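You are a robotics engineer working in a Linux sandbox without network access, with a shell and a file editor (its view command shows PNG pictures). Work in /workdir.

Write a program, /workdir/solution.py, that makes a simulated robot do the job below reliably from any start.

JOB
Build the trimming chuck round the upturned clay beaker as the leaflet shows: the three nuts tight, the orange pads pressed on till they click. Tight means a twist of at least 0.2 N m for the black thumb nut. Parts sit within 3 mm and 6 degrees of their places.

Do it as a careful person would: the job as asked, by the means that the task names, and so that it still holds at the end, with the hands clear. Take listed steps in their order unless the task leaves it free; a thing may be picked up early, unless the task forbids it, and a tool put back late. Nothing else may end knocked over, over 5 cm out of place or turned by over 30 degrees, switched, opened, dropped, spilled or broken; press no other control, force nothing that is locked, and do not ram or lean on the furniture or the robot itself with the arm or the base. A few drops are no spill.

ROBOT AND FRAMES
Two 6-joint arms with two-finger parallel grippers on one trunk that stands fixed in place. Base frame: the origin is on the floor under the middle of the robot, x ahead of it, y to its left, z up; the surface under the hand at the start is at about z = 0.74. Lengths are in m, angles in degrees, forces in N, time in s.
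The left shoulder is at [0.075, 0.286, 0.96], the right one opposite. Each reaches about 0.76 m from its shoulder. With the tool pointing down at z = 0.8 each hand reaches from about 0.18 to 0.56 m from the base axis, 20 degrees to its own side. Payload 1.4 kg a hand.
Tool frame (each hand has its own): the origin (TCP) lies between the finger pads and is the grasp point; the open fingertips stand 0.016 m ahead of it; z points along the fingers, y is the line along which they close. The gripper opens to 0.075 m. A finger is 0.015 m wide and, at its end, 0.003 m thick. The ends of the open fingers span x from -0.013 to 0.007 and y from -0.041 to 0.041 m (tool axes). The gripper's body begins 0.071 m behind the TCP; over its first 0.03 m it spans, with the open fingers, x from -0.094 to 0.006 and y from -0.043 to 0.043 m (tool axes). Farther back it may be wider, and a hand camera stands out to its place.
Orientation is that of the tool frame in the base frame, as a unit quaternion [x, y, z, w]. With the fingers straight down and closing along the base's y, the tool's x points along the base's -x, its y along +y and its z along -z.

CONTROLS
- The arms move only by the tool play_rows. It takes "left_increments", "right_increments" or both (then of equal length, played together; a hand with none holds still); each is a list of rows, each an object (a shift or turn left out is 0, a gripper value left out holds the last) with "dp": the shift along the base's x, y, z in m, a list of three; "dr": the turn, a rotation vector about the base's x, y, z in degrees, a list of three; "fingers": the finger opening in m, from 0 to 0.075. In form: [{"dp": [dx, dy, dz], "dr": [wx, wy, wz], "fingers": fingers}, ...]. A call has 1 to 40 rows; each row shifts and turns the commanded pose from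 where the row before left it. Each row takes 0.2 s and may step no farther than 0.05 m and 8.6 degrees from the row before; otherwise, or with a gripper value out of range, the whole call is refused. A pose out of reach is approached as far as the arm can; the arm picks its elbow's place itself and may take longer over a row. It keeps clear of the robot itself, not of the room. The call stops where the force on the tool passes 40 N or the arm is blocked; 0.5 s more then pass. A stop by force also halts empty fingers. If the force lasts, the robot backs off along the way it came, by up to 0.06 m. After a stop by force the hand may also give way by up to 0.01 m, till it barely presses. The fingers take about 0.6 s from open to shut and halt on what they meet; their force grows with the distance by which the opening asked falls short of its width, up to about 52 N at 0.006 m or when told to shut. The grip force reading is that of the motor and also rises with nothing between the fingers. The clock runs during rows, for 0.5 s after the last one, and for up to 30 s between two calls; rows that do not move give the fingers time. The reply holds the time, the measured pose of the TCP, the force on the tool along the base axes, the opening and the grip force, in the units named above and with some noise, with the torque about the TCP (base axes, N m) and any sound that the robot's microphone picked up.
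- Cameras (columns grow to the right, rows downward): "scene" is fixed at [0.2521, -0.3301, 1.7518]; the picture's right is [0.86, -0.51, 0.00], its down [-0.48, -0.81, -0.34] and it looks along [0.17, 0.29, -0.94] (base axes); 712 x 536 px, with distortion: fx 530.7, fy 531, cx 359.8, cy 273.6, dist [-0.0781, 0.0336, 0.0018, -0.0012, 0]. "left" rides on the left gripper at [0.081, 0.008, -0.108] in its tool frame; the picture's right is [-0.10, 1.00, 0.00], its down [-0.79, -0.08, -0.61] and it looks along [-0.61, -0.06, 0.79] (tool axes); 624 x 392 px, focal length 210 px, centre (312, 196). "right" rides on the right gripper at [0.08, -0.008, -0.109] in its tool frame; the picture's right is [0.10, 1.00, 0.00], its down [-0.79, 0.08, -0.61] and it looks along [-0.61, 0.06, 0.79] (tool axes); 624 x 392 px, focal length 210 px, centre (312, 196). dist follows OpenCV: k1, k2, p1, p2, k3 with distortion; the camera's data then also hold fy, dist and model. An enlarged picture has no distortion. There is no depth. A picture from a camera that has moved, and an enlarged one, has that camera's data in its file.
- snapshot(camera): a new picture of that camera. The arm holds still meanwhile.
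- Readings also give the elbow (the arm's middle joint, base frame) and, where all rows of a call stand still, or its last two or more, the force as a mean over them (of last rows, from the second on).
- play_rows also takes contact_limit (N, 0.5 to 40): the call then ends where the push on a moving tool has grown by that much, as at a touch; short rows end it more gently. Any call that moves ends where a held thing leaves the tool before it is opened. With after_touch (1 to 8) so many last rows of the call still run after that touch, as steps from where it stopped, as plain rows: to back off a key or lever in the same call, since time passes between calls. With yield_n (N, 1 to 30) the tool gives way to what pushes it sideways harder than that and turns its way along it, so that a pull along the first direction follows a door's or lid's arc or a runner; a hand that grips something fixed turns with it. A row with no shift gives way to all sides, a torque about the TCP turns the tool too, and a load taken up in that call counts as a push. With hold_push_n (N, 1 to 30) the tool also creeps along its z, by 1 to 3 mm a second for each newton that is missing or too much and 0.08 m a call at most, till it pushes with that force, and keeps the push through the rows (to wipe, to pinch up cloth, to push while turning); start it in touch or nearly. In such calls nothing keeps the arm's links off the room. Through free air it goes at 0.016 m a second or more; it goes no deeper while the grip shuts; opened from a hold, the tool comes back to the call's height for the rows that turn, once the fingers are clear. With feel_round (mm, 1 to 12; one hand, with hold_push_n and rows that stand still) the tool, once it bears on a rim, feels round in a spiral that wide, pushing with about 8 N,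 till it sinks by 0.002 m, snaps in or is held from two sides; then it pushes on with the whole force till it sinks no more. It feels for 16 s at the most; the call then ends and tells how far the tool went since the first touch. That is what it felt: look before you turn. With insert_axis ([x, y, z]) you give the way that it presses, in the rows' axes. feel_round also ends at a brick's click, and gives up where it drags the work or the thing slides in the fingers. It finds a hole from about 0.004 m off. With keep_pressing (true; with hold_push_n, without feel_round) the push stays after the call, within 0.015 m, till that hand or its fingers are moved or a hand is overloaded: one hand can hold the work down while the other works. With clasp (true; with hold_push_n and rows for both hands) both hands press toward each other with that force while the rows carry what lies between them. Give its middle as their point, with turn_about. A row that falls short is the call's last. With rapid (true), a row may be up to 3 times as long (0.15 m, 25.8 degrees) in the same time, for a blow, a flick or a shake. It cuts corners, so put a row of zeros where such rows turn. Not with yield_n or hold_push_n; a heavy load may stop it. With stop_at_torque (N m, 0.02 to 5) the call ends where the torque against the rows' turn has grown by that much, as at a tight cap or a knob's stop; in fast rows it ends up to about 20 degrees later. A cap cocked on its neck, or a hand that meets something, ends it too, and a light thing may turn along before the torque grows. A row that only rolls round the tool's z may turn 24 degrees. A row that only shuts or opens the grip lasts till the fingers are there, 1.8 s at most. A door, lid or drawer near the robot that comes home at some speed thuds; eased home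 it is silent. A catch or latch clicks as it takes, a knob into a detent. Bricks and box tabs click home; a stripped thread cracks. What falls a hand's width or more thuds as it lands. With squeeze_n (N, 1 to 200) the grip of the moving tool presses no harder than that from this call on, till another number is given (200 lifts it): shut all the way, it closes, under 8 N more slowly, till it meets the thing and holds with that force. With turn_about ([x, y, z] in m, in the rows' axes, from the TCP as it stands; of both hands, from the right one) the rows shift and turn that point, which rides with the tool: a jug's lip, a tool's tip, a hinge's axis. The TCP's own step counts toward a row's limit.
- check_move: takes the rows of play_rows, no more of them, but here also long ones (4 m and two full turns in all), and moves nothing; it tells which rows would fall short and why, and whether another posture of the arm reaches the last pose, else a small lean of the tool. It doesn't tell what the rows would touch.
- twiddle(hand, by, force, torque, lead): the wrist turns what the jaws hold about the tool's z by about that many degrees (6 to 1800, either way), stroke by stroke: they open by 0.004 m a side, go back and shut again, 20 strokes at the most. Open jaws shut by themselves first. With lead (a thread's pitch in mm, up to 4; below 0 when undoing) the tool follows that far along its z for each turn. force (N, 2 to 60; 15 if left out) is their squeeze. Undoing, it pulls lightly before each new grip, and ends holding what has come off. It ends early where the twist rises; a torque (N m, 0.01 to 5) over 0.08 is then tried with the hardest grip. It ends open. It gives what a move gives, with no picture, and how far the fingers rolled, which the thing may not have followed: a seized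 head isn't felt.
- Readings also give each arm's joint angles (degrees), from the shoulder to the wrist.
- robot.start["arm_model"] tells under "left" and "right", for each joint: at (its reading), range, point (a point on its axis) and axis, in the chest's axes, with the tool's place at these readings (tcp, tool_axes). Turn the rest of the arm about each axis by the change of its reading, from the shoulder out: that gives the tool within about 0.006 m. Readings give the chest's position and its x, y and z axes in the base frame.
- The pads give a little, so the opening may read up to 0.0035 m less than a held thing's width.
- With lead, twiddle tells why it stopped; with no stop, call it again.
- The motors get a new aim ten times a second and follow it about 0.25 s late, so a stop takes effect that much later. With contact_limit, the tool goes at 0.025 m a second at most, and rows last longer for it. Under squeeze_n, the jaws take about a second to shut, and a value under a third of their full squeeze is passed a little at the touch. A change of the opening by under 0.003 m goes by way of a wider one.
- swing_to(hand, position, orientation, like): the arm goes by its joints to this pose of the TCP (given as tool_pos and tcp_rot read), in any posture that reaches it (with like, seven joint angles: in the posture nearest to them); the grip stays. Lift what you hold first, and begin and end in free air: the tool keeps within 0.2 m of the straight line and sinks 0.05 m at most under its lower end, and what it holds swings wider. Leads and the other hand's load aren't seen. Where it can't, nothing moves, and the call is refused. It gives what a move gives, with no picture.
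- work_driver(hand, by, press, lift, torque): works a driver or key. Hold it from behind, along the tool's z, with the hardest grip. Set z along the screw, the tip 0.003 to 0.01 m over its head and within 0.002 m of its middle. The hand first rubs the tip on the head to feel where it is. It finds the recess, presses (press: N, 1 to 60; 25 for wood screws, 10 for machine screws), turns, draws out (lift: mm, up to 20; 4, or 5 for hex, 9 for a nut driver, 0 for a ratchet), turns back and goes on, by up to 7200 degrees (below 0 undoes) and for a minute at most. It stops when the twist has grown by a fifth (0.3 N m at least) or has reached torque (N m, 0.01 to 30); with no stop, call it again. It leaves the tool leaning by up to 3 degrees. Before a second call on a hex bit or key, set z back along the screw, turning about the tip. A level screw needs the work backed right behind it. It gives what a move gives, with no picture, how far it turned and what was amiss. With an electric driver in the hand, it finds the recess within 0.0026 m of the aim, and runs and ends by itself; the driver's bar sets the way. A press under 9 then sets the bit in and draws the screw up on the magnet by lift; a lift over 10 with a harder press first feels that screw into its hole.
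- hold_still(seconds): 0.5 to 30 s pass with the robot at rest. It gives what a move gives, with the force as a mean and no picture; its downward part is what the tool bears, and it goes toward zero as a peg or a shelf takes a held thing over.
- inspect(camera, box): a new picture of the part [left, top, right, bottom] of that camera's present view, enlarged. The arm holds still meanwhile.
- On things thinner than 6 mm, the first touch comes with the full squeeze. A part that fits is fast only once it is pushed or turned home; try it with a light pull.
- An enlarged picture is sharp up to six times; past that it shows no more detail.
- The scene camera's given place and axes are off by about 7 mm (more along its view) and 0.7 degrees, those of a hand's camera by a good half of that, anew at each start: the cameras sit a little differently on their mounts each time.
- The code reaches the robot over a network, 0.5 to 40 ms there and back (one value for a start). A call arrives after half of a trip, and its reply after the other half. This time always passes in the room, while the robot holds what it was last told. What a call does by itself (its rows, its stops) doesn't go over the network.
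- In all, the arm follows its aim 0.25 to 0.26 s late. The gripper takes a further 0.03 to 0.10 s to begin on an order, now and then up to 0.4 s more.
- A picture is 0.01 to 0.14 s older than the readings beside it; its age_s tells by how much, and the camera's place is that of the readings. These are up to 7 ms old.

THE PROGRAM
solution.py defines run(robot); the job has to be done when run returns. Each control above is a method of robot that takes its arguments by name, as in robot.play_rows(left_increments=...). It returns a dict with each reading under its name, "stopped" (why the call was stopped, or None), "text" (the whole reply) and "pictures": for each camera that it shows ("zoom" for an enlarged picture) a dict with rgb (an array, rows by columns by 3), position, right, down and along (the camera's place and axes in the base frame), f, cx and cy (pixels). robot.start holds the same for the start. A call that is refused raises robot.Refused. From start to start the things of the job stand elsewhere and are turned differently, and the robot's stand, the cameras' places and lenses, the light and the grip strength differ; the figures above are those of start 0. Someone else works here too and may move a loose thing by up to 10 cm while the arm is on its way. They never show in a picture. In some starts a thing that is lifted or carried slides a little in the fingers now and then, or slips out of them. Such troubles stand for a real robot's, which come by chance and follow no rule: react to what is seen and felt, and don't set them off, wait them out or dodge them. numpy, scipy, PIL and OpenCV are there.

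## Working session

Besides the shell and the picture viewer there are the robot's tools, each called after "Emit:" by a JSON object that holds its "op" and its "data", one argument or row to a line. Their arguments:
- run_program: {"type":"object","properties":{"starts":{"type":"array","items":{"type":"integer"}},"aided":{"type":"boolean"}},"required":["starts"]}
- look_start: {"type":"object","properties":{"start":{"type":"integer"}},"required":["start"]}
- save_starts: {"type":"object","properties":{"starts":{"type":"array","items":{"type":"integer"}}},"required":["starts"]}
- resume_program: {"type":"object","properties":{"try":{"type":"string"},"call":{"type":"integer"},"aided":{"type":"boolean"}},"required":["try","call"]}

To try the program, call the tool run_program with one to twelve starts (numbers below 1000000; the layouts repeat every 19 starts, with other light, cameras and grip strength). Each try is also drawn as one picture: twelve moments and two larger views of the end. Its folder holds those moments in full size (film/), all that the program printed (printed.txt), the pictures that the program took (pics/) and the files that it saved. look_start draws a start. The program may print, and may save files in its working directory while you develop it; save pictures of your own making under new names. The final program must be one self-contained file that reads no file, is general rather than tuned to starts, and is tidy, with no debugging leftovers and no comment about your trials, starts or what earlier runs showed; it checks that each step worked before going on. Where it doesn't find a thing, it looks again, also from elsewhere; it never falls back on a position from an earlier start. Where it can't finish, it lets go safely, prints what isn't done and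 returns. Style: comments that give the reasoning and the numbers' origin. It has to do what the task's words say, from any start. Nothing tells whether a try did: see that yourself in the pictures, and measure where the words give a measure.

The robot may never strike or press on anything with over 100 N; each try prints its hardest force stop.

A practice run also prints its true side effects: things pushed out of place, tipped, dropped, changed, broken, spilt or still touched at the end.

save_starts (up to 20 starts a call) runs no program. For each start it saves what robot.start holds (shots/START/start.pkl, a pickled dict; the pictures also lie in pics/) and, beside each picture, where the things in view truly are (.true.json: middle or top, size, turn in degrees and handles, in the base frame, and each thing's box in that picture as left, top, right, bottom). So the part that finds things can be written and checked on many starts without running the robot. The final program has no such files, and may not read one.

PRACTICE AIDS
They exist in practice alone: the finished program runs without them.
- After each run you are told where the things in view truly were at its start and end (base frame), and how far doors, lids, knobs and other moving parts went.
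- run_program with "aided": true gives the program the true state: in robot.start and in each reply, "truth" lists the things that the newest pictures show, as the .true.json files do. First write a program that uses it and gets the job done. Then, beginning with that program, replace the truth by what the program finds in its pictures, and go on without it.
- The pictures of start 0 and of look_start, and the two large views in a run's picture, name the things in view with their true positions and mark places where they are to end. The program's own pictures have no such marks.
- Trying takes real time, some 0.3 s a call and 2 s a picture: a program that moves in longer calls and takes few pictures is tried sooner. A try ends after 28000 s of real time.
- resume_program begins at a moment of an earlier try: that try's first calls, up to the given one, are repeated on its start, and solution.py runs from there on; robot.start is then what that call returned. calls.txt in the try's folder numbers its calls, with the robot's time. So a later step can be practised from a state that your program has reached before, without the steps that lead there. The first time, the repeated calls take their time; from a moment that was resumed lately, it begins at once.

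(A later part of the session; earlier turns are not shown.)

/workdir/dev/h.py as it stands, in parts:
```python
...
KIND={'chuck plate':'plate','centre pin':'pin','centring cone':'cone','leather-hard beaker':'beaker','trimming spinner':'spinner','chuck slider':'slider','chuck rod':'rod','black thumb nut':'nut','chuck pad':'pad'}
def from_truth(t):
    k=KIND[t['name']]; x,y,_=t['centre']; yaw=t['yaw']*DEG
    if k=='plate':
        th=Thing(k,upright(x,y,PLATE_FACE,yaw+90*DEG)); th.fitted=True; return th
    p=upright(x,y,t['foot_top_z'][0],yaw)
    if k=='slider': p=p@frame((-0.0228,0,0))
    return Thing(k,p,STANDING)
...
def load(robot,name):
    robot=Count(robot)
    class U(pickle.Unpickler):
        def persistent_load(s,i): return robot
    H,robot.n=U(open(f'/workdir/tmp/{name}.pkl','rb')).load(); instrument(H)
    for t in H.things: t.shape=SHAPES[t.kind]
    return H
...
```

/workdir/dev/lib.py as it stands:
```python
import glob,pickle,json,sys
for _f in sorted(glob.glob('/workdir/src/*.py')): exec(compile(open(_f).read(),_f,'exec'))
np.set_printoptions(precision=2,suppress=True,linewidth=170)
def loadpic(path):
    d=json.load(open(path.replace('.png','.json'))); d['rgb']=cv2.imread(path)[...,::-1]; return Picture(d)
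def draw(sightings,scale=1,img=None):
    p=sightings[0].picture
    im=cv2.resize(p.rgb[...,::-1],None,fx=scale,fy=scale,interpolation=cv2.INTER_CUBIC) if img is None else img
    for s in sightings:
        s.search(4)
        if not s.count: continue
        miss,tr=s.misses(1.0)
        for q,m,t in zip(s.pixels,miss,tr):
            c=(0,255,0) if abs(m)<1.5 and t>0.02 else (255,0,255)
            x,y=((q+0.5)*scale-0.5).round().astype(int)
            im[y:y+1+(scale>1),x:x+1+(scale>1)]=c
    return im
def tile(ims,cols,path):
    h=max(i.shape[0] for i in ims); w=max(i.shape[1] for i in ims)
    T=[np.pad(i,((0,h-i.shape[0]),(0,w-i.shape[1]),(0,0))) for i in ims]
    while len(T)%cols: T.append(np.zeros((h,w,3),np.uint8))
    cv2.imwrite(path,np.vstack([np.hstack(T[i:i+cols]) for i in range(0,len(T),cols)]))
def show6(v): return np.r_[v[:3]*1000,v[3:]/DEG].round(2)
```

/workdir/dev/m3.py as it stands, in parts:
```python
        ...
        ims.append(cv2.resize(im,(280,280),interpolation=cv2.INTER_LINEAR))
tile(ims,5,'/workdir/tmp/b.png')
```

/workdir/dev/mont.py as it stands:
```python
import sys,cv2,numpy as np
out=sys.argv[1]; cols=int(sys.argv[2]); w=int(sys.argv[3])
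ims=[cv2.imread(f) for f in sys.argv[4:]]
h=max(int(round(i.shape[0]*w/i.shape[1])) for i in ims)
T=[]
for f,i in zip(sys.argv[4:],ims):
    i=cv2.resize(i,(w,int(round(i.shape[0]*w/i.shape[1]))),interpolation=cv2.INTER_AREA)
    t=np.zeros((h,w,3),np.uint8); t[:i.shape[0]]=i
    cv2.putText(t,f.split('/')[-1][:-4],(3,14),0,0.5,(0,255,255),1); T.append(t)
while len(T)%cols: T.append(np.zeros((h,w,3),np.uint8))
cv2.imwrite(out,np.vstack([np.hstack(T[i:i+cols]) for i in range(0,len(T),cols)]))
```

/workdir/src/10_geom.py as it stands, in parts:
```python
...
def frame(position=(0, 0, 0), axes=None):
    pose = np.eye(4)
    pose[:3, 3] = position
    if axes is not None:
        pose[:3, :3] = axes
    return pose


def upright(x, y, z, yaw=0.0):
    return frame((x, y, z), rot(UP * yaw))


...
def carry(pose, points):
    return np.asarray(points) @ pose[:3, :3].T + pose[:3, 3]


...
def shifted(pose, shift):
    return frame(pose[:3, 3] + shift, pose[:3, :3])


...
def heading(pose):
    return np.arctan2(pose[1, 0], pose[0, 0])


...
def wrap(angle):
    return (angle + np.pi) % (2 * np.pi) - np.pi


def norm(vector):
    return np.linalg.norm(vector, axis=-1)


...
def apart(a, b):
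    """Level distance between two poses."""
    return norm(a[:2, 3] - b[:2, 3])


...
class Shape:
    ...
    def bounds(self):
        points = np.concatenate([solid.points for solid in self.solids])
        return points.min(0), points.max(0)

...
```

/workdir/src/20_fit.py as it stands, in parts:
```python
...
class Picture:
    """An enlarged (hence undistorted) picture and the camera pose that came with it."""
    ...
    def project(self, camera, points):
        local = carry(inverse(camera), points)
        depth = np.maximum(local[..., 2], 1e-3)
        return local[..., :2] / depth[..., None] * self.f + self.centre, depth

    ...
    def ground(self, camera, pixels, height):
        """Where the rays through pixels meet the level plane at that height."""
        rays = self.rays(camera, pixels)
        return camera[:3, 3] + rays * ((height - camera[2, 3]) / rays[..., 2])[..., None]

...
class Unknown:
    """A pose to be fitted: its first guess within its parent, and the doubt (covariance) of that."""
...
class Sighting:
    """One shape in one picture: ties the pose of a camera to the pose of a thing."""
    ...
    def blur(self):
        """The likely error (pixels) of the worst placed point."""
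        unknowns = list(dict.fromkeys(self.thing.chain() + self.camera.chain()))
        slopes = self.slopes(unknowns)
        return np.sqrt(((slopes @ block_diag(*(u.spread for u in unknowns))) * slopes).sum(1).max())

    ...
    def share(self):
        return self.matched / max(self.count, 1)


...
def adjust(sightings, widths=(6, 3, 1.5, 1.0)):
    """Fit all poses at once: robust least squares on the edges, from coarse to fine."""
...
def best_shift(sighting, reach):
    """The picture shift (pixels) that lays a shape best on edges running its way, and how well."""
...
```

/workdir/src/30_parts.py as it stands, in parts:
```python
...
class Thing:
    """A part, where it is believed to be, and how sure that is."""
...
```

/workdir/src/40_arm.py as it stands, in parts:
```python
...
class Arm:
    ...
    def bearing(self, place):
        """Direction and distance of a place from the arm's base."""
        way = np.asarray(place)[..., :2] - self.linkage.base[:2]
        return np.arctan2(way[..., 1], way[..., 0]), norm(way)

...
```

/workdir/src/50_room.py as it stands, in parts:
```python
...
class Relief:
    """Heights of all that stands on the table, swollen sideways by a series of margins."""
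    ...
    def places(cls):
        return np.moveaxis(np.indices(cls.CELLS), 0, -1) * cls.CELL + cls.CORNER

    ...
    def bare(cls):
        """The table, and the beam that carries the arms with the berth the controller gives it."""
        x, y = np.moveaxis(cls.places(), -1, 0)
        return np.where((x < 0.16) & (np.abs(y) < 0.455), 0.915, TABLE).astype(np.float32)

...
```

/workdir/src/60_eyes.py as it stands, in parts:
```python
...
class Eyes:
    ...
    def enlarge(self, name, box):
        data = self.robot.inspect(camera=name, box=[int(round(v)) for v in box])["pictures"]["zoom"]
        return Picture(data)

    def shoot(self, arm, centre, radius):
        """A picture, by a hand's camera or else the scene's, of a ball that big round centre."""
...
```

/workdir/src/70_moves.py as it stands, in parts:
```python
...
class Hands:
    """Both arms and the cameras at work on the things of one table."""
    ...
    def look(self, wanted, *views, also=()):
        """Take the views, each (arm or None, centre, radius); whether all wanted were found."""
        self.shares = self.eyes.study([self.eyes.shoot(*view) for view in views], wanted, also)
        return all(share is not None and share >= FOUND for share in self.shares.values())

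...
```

```bash
cd /workdir && cat > src/65_survey.py <<'EOF'


# ---------------------------------------------------------------- surveying the table

# What the kit holds, large things first, so that each is struck from the view before smaller
# ones are sought.
KIT = {"plate": 1, "rack": 1, "rod": 3, "beaker": 1, "cone": 1, "slider": 3, "pad": 3,
       "spinner": 1, "nut": 3, "pin": 1}

# Colours as logarithms of their ratio to the table's, which cancels light and colour cast:
# ranges of brightness, of red over green and of green over blue. Steel has no colour of its own.
ANY, GREY = (-9, 9), (-0.16, 0.16)
TINTS = {
    "table": ((-0.8, 0.17), GREY, GREY), "plate": ((0.1, 9), GREY, GREY),
    "cone": ((0.1, 9), GREY, GREY), "nut": ((-9, -0.27), (-0.25, 0.25), (-0.3, 0.3)),
    "slider": (ANY, (-9, -0.15), (-9, -0.1)), "pad": (ANY, (0.45, 9), (0.1, 9)),
    "beaker": ((-9, 0), (0.35, 9), (0.2, 9)), "spinner": (ANY, (0.03, 0.5), (0.3, 9)),
    "rack": (ANY, (0.15, 0.75), (0.3, 9)),
}
# The turns worth trying, in degrees: up to the thing's symmetry, in steps its fit can bridge.
YAWS = {"plate": range(0, 120, 3), "rack": range(0, 180, 4), "slider": range(0, 360, 12)}
TALLEST = 0.2       # things that are not of the kit are taken to be no higher than this


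def box_mean(grid, width):
    cells = 2 * round(width / Relief.CELL / 2) + 1
    return cv2.blur(grid.astype(np.float32), (cells, cells))


class Overview:
    """All that one camera sees of the table, pieced together from nine enlarged pictures."""

    def __init__(self, eyes, arm=None):
        self.eyes, self.arm = eyes, arm
        name = arm.side if arm else "scene"
        lens = eyes.lenses[name]
        size = np.array(lens["rgb"].shape[1::-1])
        f, centre = 2.5 * lens["f"], 2.5 * np.array([lens["cx"], lens["cy"]])
        rgb = np.zeros((*(2.5 * size[::-1]).astype(int), 3), np.uint8)
        for corner in itertools.product((0, 0.3, 0.6), repeat=2):
            tile = eyes.enlarge(name, [*(size * corner), *(size * corner + 0.4 * size)])
            scale = f / tile.f
            warp = np.c_[scale * np.eye(2), centre - 0.5 - scale * tile.centre]
            inner = np.zeros(tile.rgb.shape[:2], np.uint8)
            inner[3:-3, 3:-3] = 1
            inner = cv2.warpAffine(inner, warp, rgb.shape[1::-1]) > 0
            rgb[inner] = cv2.warpAffine(tile.rgb, warp, rgb.shape[1::-1])[inner]
        self.picture = Picture({**lens, "rgb": rgb, "f": f, "cx": centre[0], "cy": centre[1]})
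        self.places = Relief.places()
        self.reachable = np.min([a.bearing(self.places)[1] for a in eyes.arms], 0) < 0.85
        self.reachable &= Relief.bare() < TABLE + MM
        self.struck = np.zeros(rgb.shape[:2], np.uint8)
        self.measure_tints()

    def sample(self, image, heights):
        """The image as it falls on the map's cells at those heights; zero outside the view."""
        points = np.dstack([self.places, np.broadcast_to(heights, Relief.CELLS)])
        pixels = self.picture.project(self.eyes.camera(self.arm), points)[0]
        return cv2.remap(image.astype(np.float32), pixels.astype(np.float32), None, cv2.INTER_NEAREST)

    def measure_tints(self):
        """Most of what the arms can reach is table; its colour is followed across the picture."""
        logs = np.log(cv2.GaussianBlur(self.picture.rgb, (0, 0), 1).astype(np.float32) + 8)
        self.tints = logs @ np.array([[1 / 3, 1, 0], [1 / 3, -1, 1], [1 / 3, 0, -1]], np.float32)
        x, y = np.moveaxis(self.places, -1, 0)
        middle = self.sample(self.tints, TABLE)[(x > 0.2) & (x < 0.65) & (np.abs(y) < 0.5)]
        self.tints -= np.median(middle[middle[:, 0] > np.log(9)], axis=0)
        plain = (np.abs(self.tints) < [0.2, 0.1, 0.1]).all(-1, keepdims=True)
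        sums = np.dstack([self.tints * plain, plain]).astype(np.float32)
        sums = cv2.blur(cv2.blur(sums, (201, 201)), (201, 201))
        self.tints -= sums[..., :3] / (sums[..., 3:] + 0.1)

    def coloured(self, kind):
        if kind not in TINTS:
            return norm(self.picture.grain) > 0.25
        low, high = np.array(TINTS[kind], np.float32).T
        return cv2.inRange(self.tints, low, high) > 0

    def strike(self, thing):
        """Mark the pixels that a known thing accounts for, with 3 mm round it."""
        camera = self.eyes.camera(self.arm)
        for solid in thing.shape.solids:
            pixels, depth = self.picture.project(camera, carry(thing.pose, solid.points))
            if depth.min() > 0.05:
                hull = cv2.convexHull(pixels.round().astype(np.int32))
                cv2.fillConvexPoly(self.struck, hull, 1)
                cv2.polylines(self.struck, [hull], True, 1, int(6 * MM * self.picture.f / depth.min()) + 1)

    def spots(self, kind, height, width, span):
        """Places (at that height) of patches of a kind's colour that lie on the open table."""
        inside = box_mean(box_mean(self.sample(self.coloured(kind) & (self.struck == 0), height),
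                                   width), width / 3)
        plain = self.sample(self.coloured("table") | (self.struck > 0), height)
        near, far = span + 12 * MM, span + 50 * MM
        around = ((box_mean(plain, far) * far ** 2 - box_mean(plain, near) * near ** 2)
                  / (far ** 2 - near ** 2))
        score = np.where((inside > 0.35) & (around > 0.35) & self.reachable, inside * (1 + around), 0)
        spots = []
        while score.max() > 0 and len(spots) < 2 * KIT[kind] + 8:
            place = self.places.reshape(-1, 2)[score.argmax()]
            spots.append(np.r_[place, height])
            score[norm(self.places - place) < 0.7 * span + 5 * MM] = 0
        return spots

    def examine(self, kind, poses, slack):
        """Try poses of a part, each up to slack off, on a close-up; the best and how well it fits."""
        shape = SHAPES[kind]
        middle = carry(poses[0], shape.middle)
        picture = self.eyes.shoot(self.arm, middle, shape.reach + slack)
        camera = Unknown(self.eyes.camera(self.arm))
        blockers = [(t.shape.solids, t.pose, 0.3 * MM) for t in self.eyes.things
                    if norm(t.middle - middle) < t.shape.reach + shape.reach + 0.03]
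        pixel, depth = picture.project(camera.pose, middle)
        trials = []
        for pose in poses:
            trial = Sighting(picture, camera, shape, Unknown(pose), lambda: blockers)
            shift, score = best_shift(trial, int(slack * picture.f / depth))
            pose = shifted(pose, picture.ground(camera.pose, pixel + shift, middle[2]) - middle)
            trial.thing = Unknown(pose, STANDING)
            trials.append((score, trial))
        fits = []
        for _, trial in sorted(trials, key=lambda pair: -pair[0])[:3]:
            if trial.count >= 8:
                adjust([trial], (4, 2, 1))
                fits.append((trial.share * min(best_shift(trial, 1)[1] / 0.5, 1), trial.thing.pose))
        return max(fits, key=lambda fit: fit[0], default=(0, None))

    def find(self, kind, count):
        """Up to count more parts of a kind, standing on the table or in the rack."""
        shape = SHAPES[kind]
        size = shape.bounds[1] - shape.bounds[0]
        if kind == "rod":
            fits = [self.examine(kind, [rack.pose @ hole], 4 * MM)
                    for rack in self.eyes.things if rack.kind == "rack" for hole in RACK_HOLES]
        else:
            level = PLATE_FACE if kind == "plate" else TABLE
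            fits = [self.examine(kind, [upright(*spot[:2], level, yaw * DEG) @ frame(-shape.middle * [1, 1, 0])
                                        for yaw in YAWS.get(kind, [0])], 12 * MM + 0.1 * size.max())
                    for spot in self.spots(kind, level + shape.middle[2], 0.75 * size[1], size[:2].max())]
        self.log = sorted([(round(q, 2), p[:2, 3].round(3)) for q, p in fits if p is not None], key=lambda f: -f[0])
        found = []
        for quality, pose in sorted(fits, key=lambda fit: -fit[0]):
            same = [t for t in self.eyes.things + found if t.kind == kind]
            if quality > 0.4 and len(found) < count and all(apart(pose, t.pose) > 12 * MM for t in same):
                found.append(Thing(kind, pose, STANDING))
        return found

    def clutter(self):
        """How high unknown things can be in each cell, going by where the table shows.

        A thing that stands in a cell hides the table behind every point of its height.
        """
        covered = ~(self.coloured("table") | (self.struck > 0))
        free = cv2.morphologyEx(covered.astype(np.uint8), cv2.MORPH_OPEN, np.ones((5, 5))) == 0
        possible = np.ones(Relief.CELLS, bool)
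        heights = np.full(Relief.CELLS, TABLE, np.float32)
        for height in np.arange(0, TALLEST, 10 * MM) + TABLE:
            possible &= self.sample(free, height) == 0
            heights[possible] = height + 10 * MM
        return heights
EOF
cat > dev/sv.py <<'EOF'
from h import *
def survey_data(i):
    f=sorted(glob.glob(f'/workdir/runs/*_start{i}/survey.pkl'))[-1]
    return pickle.load(open(f,'rb'))
class Fake:
    """robot stand-in that serves enlarged scene pictures from saved tiles"""
    def __init__(s,i):
        s.start,s.out=survey_data(i); s.tiles=s.out[0][0]; s.truth=s.out[0][2]; s.n=0
    def inspect(s,camera,box):
        s.n+=1
        L=s.start['pictures']['scene']; H_,W=L['rgb'].shape[:2]; c=np.array([L['cx'],L['cy']]); b=np.array(box,float)
        und=lambda p:cv2.undistortPoints(np.array([[p]],float),np.array([[L['f'],0,c[0]],[0,L['f'],c[1]],[0,0,1]]),np.array(L['dist']))[0,0]
        mid=und((b[:2]+b[2:])/2); z=W/(b[2]-b[0])
        if abs(z-2.5)<0.02:
            return {'pictures':{'zoom':min(s.tiles[1:],key=lambda t:norm((np.array([W,H_])/2-[t['cx'],t['cy']])/t['f']-mid))}}
        f=L['f']*z; cc=np.array([W,H_])/2-mid*f; rgb=np.zeros((H_,W,3),np.uint8)
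        for t in [s.tiles[0]]+sorted(s.tiles[1:],key=lambda t:-norm((np.array([W,H_])/2-[t['cx'],t['cy']])/t['f']-mid)):
            k=f/t['f']; A=np.c_[k*np.eye(2),cc-0.5-k*(np.array([t['cx'],t['cy']])-0.5)]
            m=np.zeros(t['rgb'].shape[:2],np.uint8); m[3:-3,3:-3]=1; m=cv2.warpAffine(m,A,(W,H_))>0
            rgb[m]=cv2.warpAffine(t['rgb'],A,(W,H_),flags=cv2.INTER_CUBIC)[m]
        return {'pictures':{'zoom':{**s.tiles[0],'rgb':rgb,'f':f,'cx':cc[0],'cy':cc[1]}}}
EOF
cat > dev/t7.py <<'EOF'
from sv import *
for i in map(int,sys.argv[1:]):
    t0=time.time(); R=Fake(i); H=Hands(R); V=Overview(H.eyes); print('== start',i)
    T=[from_truth(t) for t in R.truth if t['name'] in KIND]
    line=[]
    for kind,n in KIT.items():
        F=V.find(kind,n)
        for t in F: H.things.append(t); V.strike(t)
        if kind=='plate' and F:
            F[0].spread=None; F[0].fitted=True; pl=[t for t in T if t.kind=='plate'][0]; off=F[0].place-pl.place
            print('plate off',(off*1000).round(),'yaw',((heading(F[0].pose)-heading(pl.pose))/DEG+60)%120-60)
            H.look(F,(None,F[0].place,0.13))
        errs=[int(min([norm((t.place-off-u.place)[:2]) for u in T if u.kind==kind],default=0)*1000) for t in F]
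        ye=[int(min(abs(wrap(heading(t.pose)-heading(u.pose))) for u in T if u.kind==kind)/DEG) for t in F] if kind=='slider' else ''
        line.append(f"{kind} {[float(q) for q,_ in V.log[:n]]}>{V.log[n][0] if len(V.log)>n else '-'}/{len(V.log)} e{errs}{ye}")
    print('; '.join(line)); G=V.clutter(); print('time',round(time.time()-t0,1),'pics',R.n)
    rel=Relief(np.maximum(G,Relief.bare()),H.things).layers[0].reshape(Relief.CELLS)
    im=V.sample(V.picture.rgb[...,::-1],TABLE).astype(np.uint8); hm=cv2.applyColorMap(((rel-TABLE)/0.2*255).clip(0,255).astype(np.uint8),cv2.COLORMAP_JET)
    im[rel>TABLE+MM]=(im//2+hm//2)[rel>TABLE+MM]
    cv2.imwrite(f'/workdir/tmp/sv{i}.png',im[130:620,130:830][::-1,::-1])
    pickle.dump((G,H.things),open(f'/workdir/tmp/sv{i}.pkl','wb'))
EOF
cd dev && python t7.py 0 1
```

```text
== start 0
plate off [-2.  8. -0.] yaw -0.027505815802854272
plate [0.81]>0.15/7 e[0]; rack [0.89]>0.51/10 e[0]; rod [0.94, 0.9, 0.88]>0.57/4 e[2, 2, 2]; beaker [0.91]>0.12/6 e[2]; cone [0.9]>0.28/10 e[1]; slider [0.9, 0.85, 0.8]>0.55/5 e[3, 2, 1][0, 0, 0]; pad [0.97, 0.88, 0.83]>0.59/5 e[2, 3, 119]; spinner [0.86]>0.44/10 e[1]; nut [0.89, 0.83, 0.8]>0.05/14 e[3, 1, 1]; pin [0.85]>0.48/10 e[1]
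time 11.6 pics 91
== start 1
plate off [-7. -2. -0.] yaw -0.9380224985599313
plate [0.89]>0.21/5 e[0]; rack [0.72]>0.71/10 e[0]; rod [0.14, 0.07, 0.06]>0.04/4 e[]; beaker [0.95]>0.21/6 e[3]; cone [0.86]>0.32/10 e[2]; slider [0.86, 0.77, 0.76]>0.58/6 e[2, 2, 1][0, 0, 0]; pad [0.92, 0.92, 0.85]>0.66/4 e[2, 255, 2]; spinner [0.89]>0.54/10 e[2]; nut [0.92, 0.85, 0.82]>0.21/14 e[1, 1, 2]; pin [0.85]>0.47/10 e[1]
time 11.4 pics 89
```

```bash
cd /workdir && python - <<'EOF'
p='src/65_survey.py'; s=open(p).read()
a=s.index('    def strike(self, thing):'); b=s.index('    def spots(')
s=s[:a]+'''    def silhouette(self, kind, pose, margin=0.0):
        """The pixels that a part would cover, and those within a margin of it."""
        covered = np.zeros_like(self.struck, np.uint8)
        for solid in SHAPES[kind].solids:
            pixels, depth = self.picture.project(self.eyes.camera(self.arm), carry(pose, solid.points))
            if depth.min() > 0.05:
                hull = cv2.convexHull(pixels.round().astype(np.int32))
                cv2.fillConvexPoly(covered, hull, 1)
                cv2.polylines(covered, [hull], True, 1, int(2 * margin * self.picture.f / depth.min()) + 1)
        return covered > 0

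    def strike(self, thing):
        """Mark the pixels that a known thing accounts for."""
        self.struck |= self.silhouette(thing.kind, thing.pose, 3 * MM)

    def likeness(self, kind, pose):
        """How well a pose suits the colours: the kind's own within it, the table's around it."""
        within, rim, beyond = (self.silhouette(kind, pose, margin * MM) for margin in (0, 3, 8))
        own = self.coloured(kind)[within] if kind in TINTS else np.ones(1)
        plain = (self.coloured("table") | self.struck)[beyond & ~rim]
        return np.prod([min(share.mean() / 0.8, 1) if share.size else 0 for share in (own, plain)])

'''+s[b:]
s=s.replace("self.struck = np.zeros(rgb.shape[:2], np.uint8)","self.struck = np.zeros(rgb.shape[:2], bool)")
s=s.replace("(self.struck == 0)","~self.struck").replace("(self.struck > 0)","self.struck")
s=s.replace('''                fits.append((trial.share * min(best_shift(trial, 1)[1] / 0.5, 1), trial.thing.pose))''','''                pose, edges = trial.thing.pose, trial.share * min(best_shift(trial, 1)[1] / 0.5, 1)
                fits.append((edges * self.likeness(kind, pose), pose))''')
s=s.replace('''    def coloured(self, kind):''','''    @functools.lru_cache(4)
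    def coloured(self, kind):''')
open(p,'w').write(s)
EOF
cd dev && (python t7.py 0 1 2 3 4 5 > ../tmp/o1 2>&1 & python t7.py 6 7 8 9 10 11 > ../tmp/o2 2>&1; wait; cat ../tmp/o1 ../tmp/o2 | grep -v time)
```

```text
== start 0
plate off [-2.  8. -0.] yaw -0.027505815802854272
plate [0.81]>0.09/7 e[0]; rack [0.89]>0.36/10 e[0]; rod [0.94, 0.9, 0.88]>0.57/4 e[2, 2, 2]; beaker [0.91]>0.04/6 e[2]; cone [0.9]>0.15/10 e[1]; slider [0.9, 0.85, 0.8]>0.21/5 e[3, 2, 1][0, 0, 0]; pad [0.97, 0.88, 0.83]>0.34/5 e[2, 3, 119]; spinner [0.86]>0.37/10 e[1]; nut [0.89, 0.83, 0.8]>0.04/14 e[3, 1, 1]; pin [0.85]>0.48/10 e[1]
== start 1
plate off [-7. -2. -0.] yaw -0.9380224985599313
plate [0.89]>0.09/5 e[0]; rack [0.65]>0.64/10 e[0]; rod [0.16, 0.09, 0.05]>0.0/4 e[]; beaker [0.95]>0.03/6 e[3]; cone [0.86]>0.16/10 e[2]; slider [0.86, 0.77, 0.76]>0.12/6 e[2, 2, 1][0, 0, 0]; pad [0.92, 0.92, 0.85]>0.34/4 e[2, 255, 2]; spinner [0.89]>0.47/10 e[2]; nut [0.92, 0.85, 0.82]>0.21/14 e[1, 1, 2]; pin [0.85]>0.47/10 e[1]
== start 2
plate off [-9. -6. -0.] yaw -1.0195341575667456
plate [0.63]>0.1/9 e[0]; rack [0.92]>0.26/9 e[0]; rod [0.75, 0.69, 0.65]>0.09/4 e[3, 2, 3]; beaker [0.8]>0.8/9 e[5]; cone [0.96]>0.1/10 e[1]; slider [0.8, 0.75, 0.68]>0.01/5 e[6, 4, 3][0, 0, 0]; pad [0.85, 0.82, 0.77]>0.1/8 e[4, 5, 181]; spinner [0.83]>0.35/10 e[3]; nut [0.02, 0.01, 0.01]>0.01/14 e[]; pin [0.74]>0.1/10 e[2]
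== start 3
plate off [-26.  -1.  -0.] yaw 0.15599281458686676
plate [0.83]>0.1/9 e[0]; rack [0.68]>0.28/10 e[0]; rod [0.24, 0.11, 0.09]>0.07/4 e[]; beaker [0.93]>0.1/7 e[7]; cone [0.91]>0.17/10 e[4]; slider [0.87, 0.83, 0.54]>0.11/5 e[4, 4, 4][0, 0, 4]; pad [0.99, 0.94, 0.9]>0.25/7 e[2, 4, 145]; spinner [0.91]>0.49/10 e[5]; nut [0.91, 0.84, 0.07]>0.0/14 e[4, 4]; pin [0.49]>0.43/10 e[181]
== start 4
plate off [-1.  4. -0.] yaw 0.8330540603500936
plate [0.91]>0.11/9 e[0]; rack [0.72]>0.34/10 e[0]; rod [0.26, 0.12, 0.1]>0.08/4 e[]; beaker [0.87]>0.18/8 e[3]; cone [0.01]>0.01/10 e[]; slider [0.83, 0.82, 0.74]>0.15/5 e[3, 3, 2][0, 0, 0]; pad [0.92, 0.9, 0.87]>0.27/7 e[3, 140, 4]; spinner [0.84]>0.44/10 e[2]; nut [0.85, 0.84, 0.84]>0.07/14 e[2, 3, 2]; pin [0.73]>0.31/10 e[1]
== start 5
plate off [ 3.  1. -0.] yaw -0.3499256681516272
plate [0.77]>0.09/10 e[0]; rack [0.9]>0.24/10 e[0]; rod [0.83, 0.77, 0.72]>0.06/4 e[3, 3, 2]; beaker [0.84]>0.23/7 e[2]; cone [0.99]>0.01/10 e[1]; slider [0.8, 0.77, 0.68]>0.11/5 e[3, 2, 2][0, 0, 0]; pad [0.96, 0.85, 0.85]>0.12/7 e[131, 4, 2]; spinner [0.85]>0.41/10 e[1]; nut [0.01, 0.01, 0.01]>0.01/14 e[]; pin [0.9]>0.87/10 e[2]
== start 6
plate off [  3. -11.   0.] yaw 0.04100729224648347
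plate [0.85]>0.11/9 e[0]; rack [0.91]>0.28/10 e[0]; rod [0.84, 0.8, 0.69]>0.09/4 e[1, 1, 2]; beaker [0.87]>0.86/9 e[2]; cone [0.92]>0.08/10 e[0]; slider [0.84, 0.71, 0.69]>0.1/5 e[1, 1, 2][0, 0, 0]; pad [0.89, 0.83, 0.82]>0.12/7 e[161, 1, 2]; spinner [0.8]>0.39/10 e[3]; nut [0.77, 0.04, 0.04]>0.04/14 e[1]; pin [0.92]>0.31/10 e[1]
== start 7
plate off [-2. -8. -0.] yaw -0.21567774113059102
plate [0.95]>0.08/9 e[0]; rack [0.83]>0.22/10 e[0]; rod [0.77, 0.76, 0.7]>0.05/4 e[1, 1, 1]; beaker [0.91]>0.06/7 e[2]; cone [0.86]>0.13/10 e[2]; slider [0.82, 0.79, 0.78]>0.11/5 e[1, 0, 1][0, 0, 0]; pad [0.77, 0.76, 0.75]>0.16/7 e[1, 1, 119]; spinner [0.83]>0.34/10 e[1]; nut [0.75, 0.74, 0.73]>0.54/14 e[0, 1, 0]; pin [0.36]>0.35/10 e[]
== start 8
plate off [-1.  5. -0.] yaw -0.4561489138171666
plate [0.89]>0.13/9 e[0]; rack [0.66]>0.64/10 e[0]; rod [0.21, 0.16, 0.11]>0.1/4 e[]; beaker [0.88]>0.16/8 e[1]; cone [0.93]>0.15/10 e[1]; slider [0.87, 0.86, 0.83]>0.14/4 e[3, 2, 0][0, 0, 0]; pad [1.0, 0.99, 0.95]>0.24/6 e[1, 2, 170]; spinner [0.85]>0.47/10 e[1]; nut [0.92, 0.9, 0.81]>0.56/14 e[3, 1, 3]; pin [0.89]>0.83/10 e[1]
== start 9
plate off [ 0. -7. -0.] yaw -0.04610119999020412
plate [0.72]>0.08/9 e[0]; rack [0.95]>0.25/10 e[0]; rod [0.91, 0.82, 0.79]>0.07/4 e[1, 1, 2]; beaker [0.89]>0.11/9 e[3]; cone [0.9]>0.15/10 e[1]; slider [0.88, 0.8, 0.79]>0.1/5 e[2, 2, 1][0, 0, 1]; pad [0.85, 0.84, 0.81]>0.16/6 e[197, 1, 1]; spinner [0.93]>0.43/10 e[2]; nut [0.88, 0.83, 0.81]>0.56/14 e[3, 2, 3]; pin [0.67]>0.36/10 e[192]
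== start 10
plate off [21. -6.  0.] yaw -0.5528325371808407
plate [0.8]>0.07/10 e[0]; rack [0.82]>0.45/10 e[0]; rod [0.53, 0.33, 0.32]>0.26/4 e[56]; beaker [0.88]>0.27/8 e[3]; cone [0.86]>0.02/10 e[3]; slider [0.83, 0.62, 0.23]>0.02/5 e[2, 1][0, 1]; pad [0.96, 0.93, 0.9]>0.2/5 e[87, 1, 1]; spinner [0.88]>0.17/10 e[2]; nut [0.05, 0.03, 0.03]>0.02/14 e[]; pin [0.47]>0.18/10 e[149]
== start 11
plate off [-6.  0. -0.] yaw 0.24623454113105936
plate [0.74]>0.08/10 e[0]; rack [0.7]>0.57/10 e[0]; rod [0.08, 0.07, 0.04]>0.04/4 e[]; beaker [0.91]>0.02/10 e[3]; cone [0.98]>0.14/10 e[3]; slider [0.86, 0.84, 0.83]>0.1/5 e[4, 2, 3][0, 0, 0]; pad [0.83, 0.82, 0.81]>0.22/5 e[4, 92, 3]; spinner [0.98]>0.44/10 e[2]; nut [0.85, 0.84, 0.84]>0.06/14 e[2, 3, 3]; pin [0.57]>0.4/10 e[88]
```

```bash
cd /workdir && cat > dev/t8.py <<'EOF'
from sv import *
ims=[]
for spec in sys.argv[1:]:
    i,kinds=spec.split(':'); i=int(i); R=Fake(i); H=Hands(R); V=Overview(H.eyes)
    T=[from_truth(t) for t in R.truth if t['name'] in KIND]
    for kind in kinds.split(','):
        t=[t for t in T if t.kind==kind][1 if kind=='rod' else 0]; px=V.picture.project(H.eyes.scene,t.middle)[0]; r=130 if kind=='rod' else 60
        c=cv2.getRectSubPix(V.picture.rgb[...,::-1].copy(),(2*r,2*r),tuple(px)); m=cv2.getRectSubPix(V.coloured('rack' if kind=='rod' else kind).astype(np.uint8)*255,(2*r,2*r),tuple(px))
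        im=np.vstack([cv2.resize(c,(200,200),interpolation=cv2.INTER_CUBIC),cv2.resize(cv2.merge([m]*3),(200,200))]); cv2.putText(im,f'{i} {kind}',(2,12),0,0.45,(0,255,255)); ims.append(im)
tile(ims,7,'/workdir/tmp/b.png')
EOF
cd dev && python t8.py 1:rod 2:nut 3:rod,pin 4:rod,cone 5:nut 6:nut 7:pin 9:pin 10:nut,pin 11:rod,pin
```

```text
(no output)
```

View /workdir/tmp/b.png

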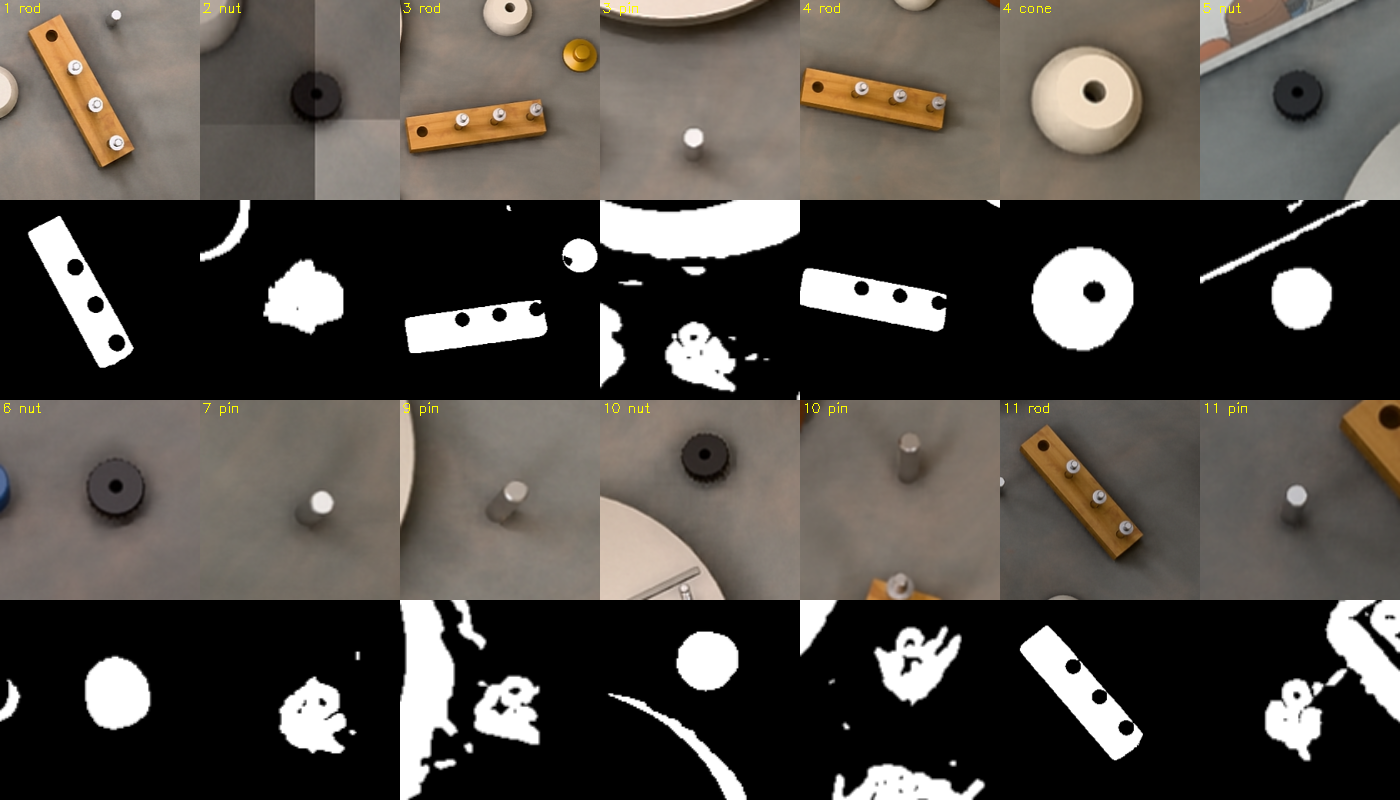

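```bash
cd /workdir && python - <<'EOF'
p='src/65_survey.py'; s=open(p).read()
a=s.index("        rgb = np.zeros((*(2.5"); b=s.index("        self.picture = Picture({**lens")
s=s[:a]+'''
        def spread_out(box):
            tile = eyes.enlarge(name, box)
            warp = np.c_[f / tile.f * np.eye(2), centre - 0.5 - f / tile.f * tile.centre]
            inner = np.pad(np.ones(tile.size[::-1] - 6, np.uint8), 3)
            image, inner = (cv2.warpAffine(a, warp, (2.5 * size).astype(int)) for a in (tile.rgb, inner))
            return image, inner > 0

        rgb = spread_out([0, 0, *size])[0]
        whole = rgb.astype(np.float32)
        for corner in itertools.product((0, 0.3, 0.6), repeat=2):
            tile, inner = spread_out([*(size * corner), *(size * corner + 0.4 * size)])
            # Each picture has an exposure of its own; that of the whole view is kept.
            gain = np.median((whole[inner] + 1) / (tile[inner] + 1.0), axis=0)
            rgb[inner] = np.minimum(tile[inner] * gain, 255)
'''+s[b:]
a=s.index('    def spots('); b=s.index('    def examine(')
s=s[:a]+'''    def spots(self, kind, height, size):
        """Places (at that height) of patches of a kind's colour and size on the open table."""
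        def around(grid):
            near, far = span + 16 * MM, span + 50 * MM
            return (box_mean(grid, far) * far ** 2 - box_mean(grid, near) * near ** 2) / (far ** 2 - near ** 2)

        span = size.max()
        own = self.sample(self.coloured(kind) & ~self.struck, height)
        plain = around(self.sample(self.coloured("table") | self.struck, height))
        patch = (box_mean(box_mean(own, span), span / 2) - around(own)) * span / size.min()
        peaks = (patch > 0.2) & (patch == ndimage.maximum_filter(patch, int(span / Relief.CELL) + 3))
        score = np.where(peaks & (plain > 0.35) & self.reachable, patch * plain ** 2, 0)
        spots = []
        while score.max() > 0 and len(spots) < 2 * KIT[kind] + 8:
            place = self.places.reshape(-1, 2)[score.argmax()]
            spots.append(np.r_[place, height])
            score[norm(self.places - place) < span / 2] = 0
        return spots

'''+s[b:]
s=s.replace("level + shape.middle[2], 0.75 * size[1], size[:2].max())]","level + shape.middle[2], size[:2])]")
s=s.replace("norm(self.picture.grain) > 0.25","norm(self.picture.grain) > 0.6")
open(p,'w').write(s)
EOF
cd dev && sed -i 's/print(.; ..join(line))/print("; ".join(l for l in line))/' t7.py && (python t7.py 0 1 2 3 4 5 > ../tmp/o1 2>&1 & python t7.py 6 7 8 9 10 11 > ../tmp/o2 2>&1; wait; cat ../tmp/o1 ../tmp/o2 | grep -v "time\|plate off" | sed 's/0\././g')
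```

```text
== start 0
plate [.81]>.09/3 e[0]; rack [.86]>.3/7 e[0]; rod [.94, .9, .88]>.61/4 e[2, 2, 2]; beaker [.91]>.03/5 e[2]; cone [.91]>.15/10 e[1]; slider [.9, .84, .8]>.23/4 e[3, 2, 1][0, 0, 0]; pad [.97, .88, .81]>.33/4 e[2, 3, 119]; spinner [.85]>.37/10 e[1]; nut [.89, .83, .8]>.15/14 e[3, 1, 1]; pin [.85]>.8/10 e[1]
== start 1
plate [.9]>.06/3 e[0]; rack [.94]>.25/7 e[0]; rod [.99, .97, .95]>.56/4 e[3, 2, 2]; beaker [.94]>.03/5 e[4]; cone [.87]>.15/10 e[2]; slider [.85, .78, .76]>-/3 e[2, 3, 2][0, 0, 0]; pad [.93, .92, .84]>.33/4 e[255, 3, 2]; spinner [.86]>.49/10 e[3]; nut [.93, .84, .82]>.22/14 e[1, 1, 2]; pin [.85]>.49/10 e[2]
== start 2
plate [.66]>.1/7 e[0]; rack [.91]>.27/5 e[0]; rod [.74, .69, .67]>.09/4 e[1, 1, 1]; beaker [.78]>.14/6 e[2]; cone [.96]>.1/10 e[0]; slider [.8, .75, .7]>-/3 e[3, 1, 1][0, 0, 0]; pad [.85, .82, .77]>.1/5 e[2, 2, 181]; spinner [.82]>.35/10 e[1]; nut [.93, .77, .75]>.16/14 e[1, 1, 2]; pin [.75]>.21/10 e[1]
== start 3
plate [.83]>.09/5 e[0]; rack [.95]>.12/9 e[0]; rod [.84, .82, .82]>.08/4 e[4, 6, 4]; beaker [.79]>.1/6 e[7]; cone [.91]>.14/10 e[4]; slider [.87, .82, .53]>.16/4 e[4, 4, 4][0, 0, 4]; pad [.99, .94, .9]>.22/5 e[2, 4, 145]; spinner [.91]>.47/10 e[5]; nut [.91, .9, .84]>.54/14 e[4, 2, 4]; pin [.75]>.58/10 e[2]
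== start 4
plate [.91]>.09/5 e[0]; rack [.94]>.15/10 e[0]; rod [.85, .81, .79]>.08/4 e[1, 2, 2]; beaker [.87]>.14/5 e[3]; cone [.94]>.02/10 e[2]; slider [.83, .82, .74]>.16/4 e[3, 3, 2][0, 0, 0]; pad [.92, .9, .87]>.27/5 e[3, 140, 4]; spinner [.84]>.43/10 e[2]; nut [.85, .84, .84]>.51/14 e[2, 3, 2]; pin [.78]>.73/10 e[369]
== start 5
plate [.76]>.08/5 e[0]; rack [.9]>.22/6 e[0]; rod [.83, .77, .72]>.06/4 e[3, 2, 2]; beaker [.83]>.1/6 e[2]; cone [.99]>.01/10 e[1]; slider [.8, .77, .66]>.12/4 e[3, 2, 2][0, 0, 0]; pad [.96, .85, .84]>.12/5 e[132, 4, 2]; spinner [.85]>.39/10 e[1]; nut [.86, .86, .81]>.05/14 e[2, 1, 1]; pin [.88]>.38/10 e[2]
== start 6
plate [.85]>.08/4 e[0]; rack [.92]>.31/5 e[0]; rod [.84, .8, .68]>.09/4 e[1, 1, 2]; beaker [.87]>.05/7 e[2]; cone [.92]>.08/10 e[0]; slider [.85, .72, .66]>.08/4 e[1, 1, 2][0, 0, 0]; pad [.89, .83, .82]>.12/5 e[161, 1, 2]; spinner [.8]>.39/10 e[3]; nut [.83, .77, .75]>.26/14 e[1, 1, 1]; pin [.92]>.33/10 e[1]
== start 7
plate [.95]>.09/5 e[0]; rack [.82]>.14/7 e[0]; rod [.77, .76, .71]>.05/4 e[1, 1, 1]; beaker [.91]>.06/6 e[2]; cone [.86]>.13/10 e[2]; slider [.81, .77, .77]>.11/4 e[1, 0, 1][0, 0, 0]; pad [.77, .76, .75]>.16/5 e[1, 1, 119]; spinner [.83]>.34/10 e[1]; nut [.75, .73, .73]>.53/14 e[0, 1, 0]; pin [.71]>.5/10 e[136]
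== start 8
plate [.89]>.08/4 e[0]; rack [.94]>.21/9 e[0]; rod [.9, .87, .82]>.12/4 e[1, 1, 1]; beaker [.87]>.1/5 e[1]; cone [.93]>.16/10 e[1]; slider [.88, .86, .82]>.14/4 e[3, 2, 0][0, 0, 0]; pad [1.0, .99, .95]>.23/5 e[1, 2, 170]; spinner [.84]>.47/10 e[1]; nut [.92, .89, .81]>.59/14 e[3, 1, 3]; pin [.9]>.65/10 e[1]
== start 9
plate [.72]>.08/4 e[0]; rack [.9]>.24/8 e[0]; rod [.9, .82, .79]>.07/4 e[2, 2, 3]; beaker [.88]>.04/5 e[4]; cone [.91]>.14/10 e[3]; slider [.88, .8, .76]>.12/4 e[2, 1, 1][0, 0, 0]; pad [.85, .84, .81]>.2/5 e[199, 1, 2]; spinner [.94]>.44/10 e[4]; nut [.86, .83, .82]>.59/14 e[3, 2, 3]; pin [.86]>.62/10 e[1]
== start 10
plate [.8]>.07/7 e[0]; rack [.93]>.44/8 e[0]; rod [.85, .84, .72]>.09/4 e[2, 2, 2]; beaker [.88]>.06/4 e[4]; cone [.87]>.05/10 e[4]; slider [.84, .83, .25]>.01/4 e[1, 3][0, 0]; pad [.95, .93, .9]>.21/5 e[87, 1, 2]; spinner [.86]>.23/10 e[2]; nut [.91, .88, .12]>.11/14 e[1, 2]; pin [.83]>.48/10 e[3]
== start 11
plate [.74]>.08/5 e[0]; rack [.91]>.32/10 e[0]; rod [.83, .82, .79]>.07/4 e[1, 1, 1]; beaker [.9]>.02/7 e[2]; cone [.97]>.14/10 e[2]; slider [.85, .84, .84]>.1/4 e[3, 2, 3][0, 0, 0]; pad [.83, .82, .81]>.12/4 e[3, 92, 2]; spinner [.98]>.45/10 e[2]; nut [.85, .84, .84]>.45/14 e[3, 2, 2]; pin [.72]>.48/10 e[1]
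```

```bash
cd /workdir && cat > dev/t9.py <<'EOF'
from sv import *
ims=[]
for spec in sys.argv[1:]:
    i,kind=spec.split(':'); i=int(i); R=Fake(i); H=Hands(R); V=Overview(H.eyes)
    for t in pickle.load(open(f'/workdir/tmp/sv{i}.pkl','rb'))[1]:
        if t.kind==kind: break
        H.things.append(t); V.strike(t)
    V.find(kind,KIT[kind])
    for q,p in V.log[KIT[kind]-1:KIT[kind]+2]:
        P=H.eyes.shoot(None,np.r_[p,TABLE+0.01],0.03); s=Sighting(P,Unknown(H.eyes.scene),SHAPES[kind],Unknown(upright(*p,TABLE)))
        im=draw([s])[168:368,256:456].copy(); cv2.putText(im,f'{i} {kind} {q}',(2,12),0,0.45,(0,255,255)); ims.append(im)
tile(ims,6,'/workdir/tmp/b.png')
EOF
cd dev && python t9.py 0:pin 4:pin 7:pin 8:pin 9:pin 8:nut
```

```text
(no output)
```

View /workdir/tmp/b.png

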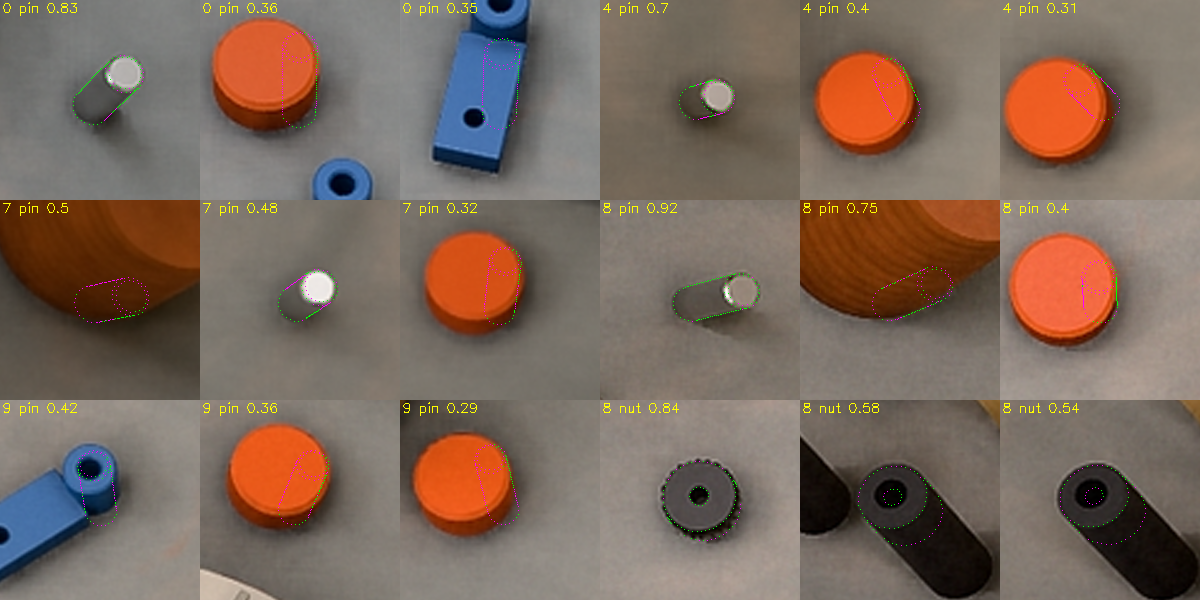

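```bash
cd /workdir && python - <<'EOF'
p='src/65_survey.py'; s=open(p).read()
s=s.replace('''        own = self.coloured(kind)[within] if kind in TINTS else np.ones(1)
        plain = (self.coloured("table") | self.struck)[beyond & ~rim]
        return np.prod([min(share.mean() / 0.8, 1) if share.size else 0 for share in (own, plain)])
''','''        if kind == "rod":   # it is seen against its rack
            return 1.0
        own = (self.coloured(kind if kind in TINTS else "steel") & ~self.struck)[within]
        plain = (self.coloured("table") | self.struck)[beyond & ~rim]
        if not own.size or not plain.size:
            return 0.0
        return min(own.mean() / 0.75, 1) * min(plain.mean() / 0.9, 1) ** 2
''')
s=s.replace('''    "rack": (ANY, (0.15, 0.75), (0.3, 9)),
''','''    "rack": (ANY, (0.15, 0.75), (0.3, 9)), "steel": (ANY, (-0.3, 0.3), (-0.3, 0.3)),
''')
s=s.replace('''        covered = ~(self.coloured("table") | self.struck)
''','''        # A black thing's lit top is no darker than a shadow, but lies close to its dark parts.
        black = (self.tints[..., 0] < -0.8) & ~self.struck
        black = cv2.morphologyEx(black.astype(np.uint8), cv2.MORPH_OPEN, np.ones((5, 5)))
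        dim = (cv2.dilate(black, np.ones((51, 51))) > 0) & (self.tints[..., 0] < -0.25)
        covered = (dim | ~self.coloured("table")) & ~self.struck
''')
s=s.replace('def find(self, kind, count):','def find(self, kind, count, least=0.4):').replace("quality > 0.4 and","quality > least and")
open(p,'w').write(s)
EOF
cd dev && (python t7.py 0 1 2 3 4 5 > ../tmp/o1 2>&1 & python t7.py 6 7 8 9 10 11 > ../tmp/o2 2>&1; wait; cat ../tmp/o1 ../tmp/o2 | grep -v "time\|plate off\|== " | sed 's/0\././g' | python -c "
import sys,re
for l in sys.stdin: print('; '.join(re.sub(r'\[(?:[^\]]*, )?([^\],]*)\]>',r'\1>',p.split('/')[0])+(p.split(' e')[1].strip() if p.startswith(' pin') else '') for p in l.split(';')))
"); python mont.py ../tmp/b.png 3 560 ../tmp/sv{0,2,3,5,8,10}.png
```

```text
plate .72>.04;  rack .86>.26;  rod .88>.61;  beaker .84>.04;  cone .91>.06;  slider .8>.14;  pad .81>.2;  spinner .85>.24;  nut .8>.1;  pin .85>.29[1]
plate .78>.04;  rack .94>.26;  rod .95>.56;  beaker .94>.03;  cone .87>.06;  slider .76>-;  pad .83>.18;  spinner .86>.34;  nut .82>.2;  pin .85>.28[2]
plate .58>.05;  rack .91>.28;  rod .67>.09;  beaker .78>.1;  cone .96>.05;  slider .7>-;  pad .77>.02;  spinner .82>.23;  nut .75>.17;  pin .75>.15[1]
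plate .77>.05;  rack .95>.09;  rod .82>.08;  beaker .61>.07;  cone .91>.08;  slider .53>.09;  pad .9>.08;  spinner .91>.32;  nut .84>.37;  pin .75>.06[2]
plate .91>.04;  rack .94>.13;  rod .79>.08;  beaker .78>.1;  cone .94>.02;  slider .74>.11;  pad .87>.11;  spinner .83>.28;  nut .84>.36;  pin .73>.22[1]
plate .76>.04;  rack .9>.23;  rod .72>.06;  beaker .83>.08;  cone .99>.0;  slider .66>.08;  pad .84>.04;  spinner .79>.27;  nut .81>.06;  pin .88>.31[2]
plate .63>.03;  rack .92>.33;  rod .68>.09;  beaker .87>.03;  cone .92>.05;  slider .66>.06;  pad .82>.04;  spinner .8>.27;  nut .75>.07;  pin .92>.23[1]
plate .95>.04;  rack .82>.15;  rod .71>.05;  beaker .84>.04;  cone .86>.1;  slider .77>.06;  pad .75>.07;  spinner .83>.22;  nut .73>.42;  pin .5>.22[0]
plate .89>.03;  rack .94>.22;  rod .82>.12;  beaker .87>.06;  cone .93>.09;  slider .82>.08;  pad .95>.08;  spinner .84>.32;  nut .81>.46;  pin .9>.34[1]
plate .72>.03;  rack .9>.25;  rod .79>.07;  beaker .85>.02;  cone .91>.09;  slider .76>.08;  pad .81>.1;  spinner .94>.29;  nut .82>.46;  pin .86>.17[1]
plate .74>.03;  rack .93>.19;  rod .72>.1;  beaker .88>.04;  cone .87>.05;  slider .15>.01;  pad .72>.08;  spinner .88>.22;  nut .14>.11;  pin .82>.34[3]
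plate .68>.04;  rack .93>.19;  rod .83>.05;  beaker .65>.02;  cone .96>.08;  slider .72>.08;  pad .82>.07;  spinner .87>.3;  nut .83>.26;  pin .68>.17[3]
```

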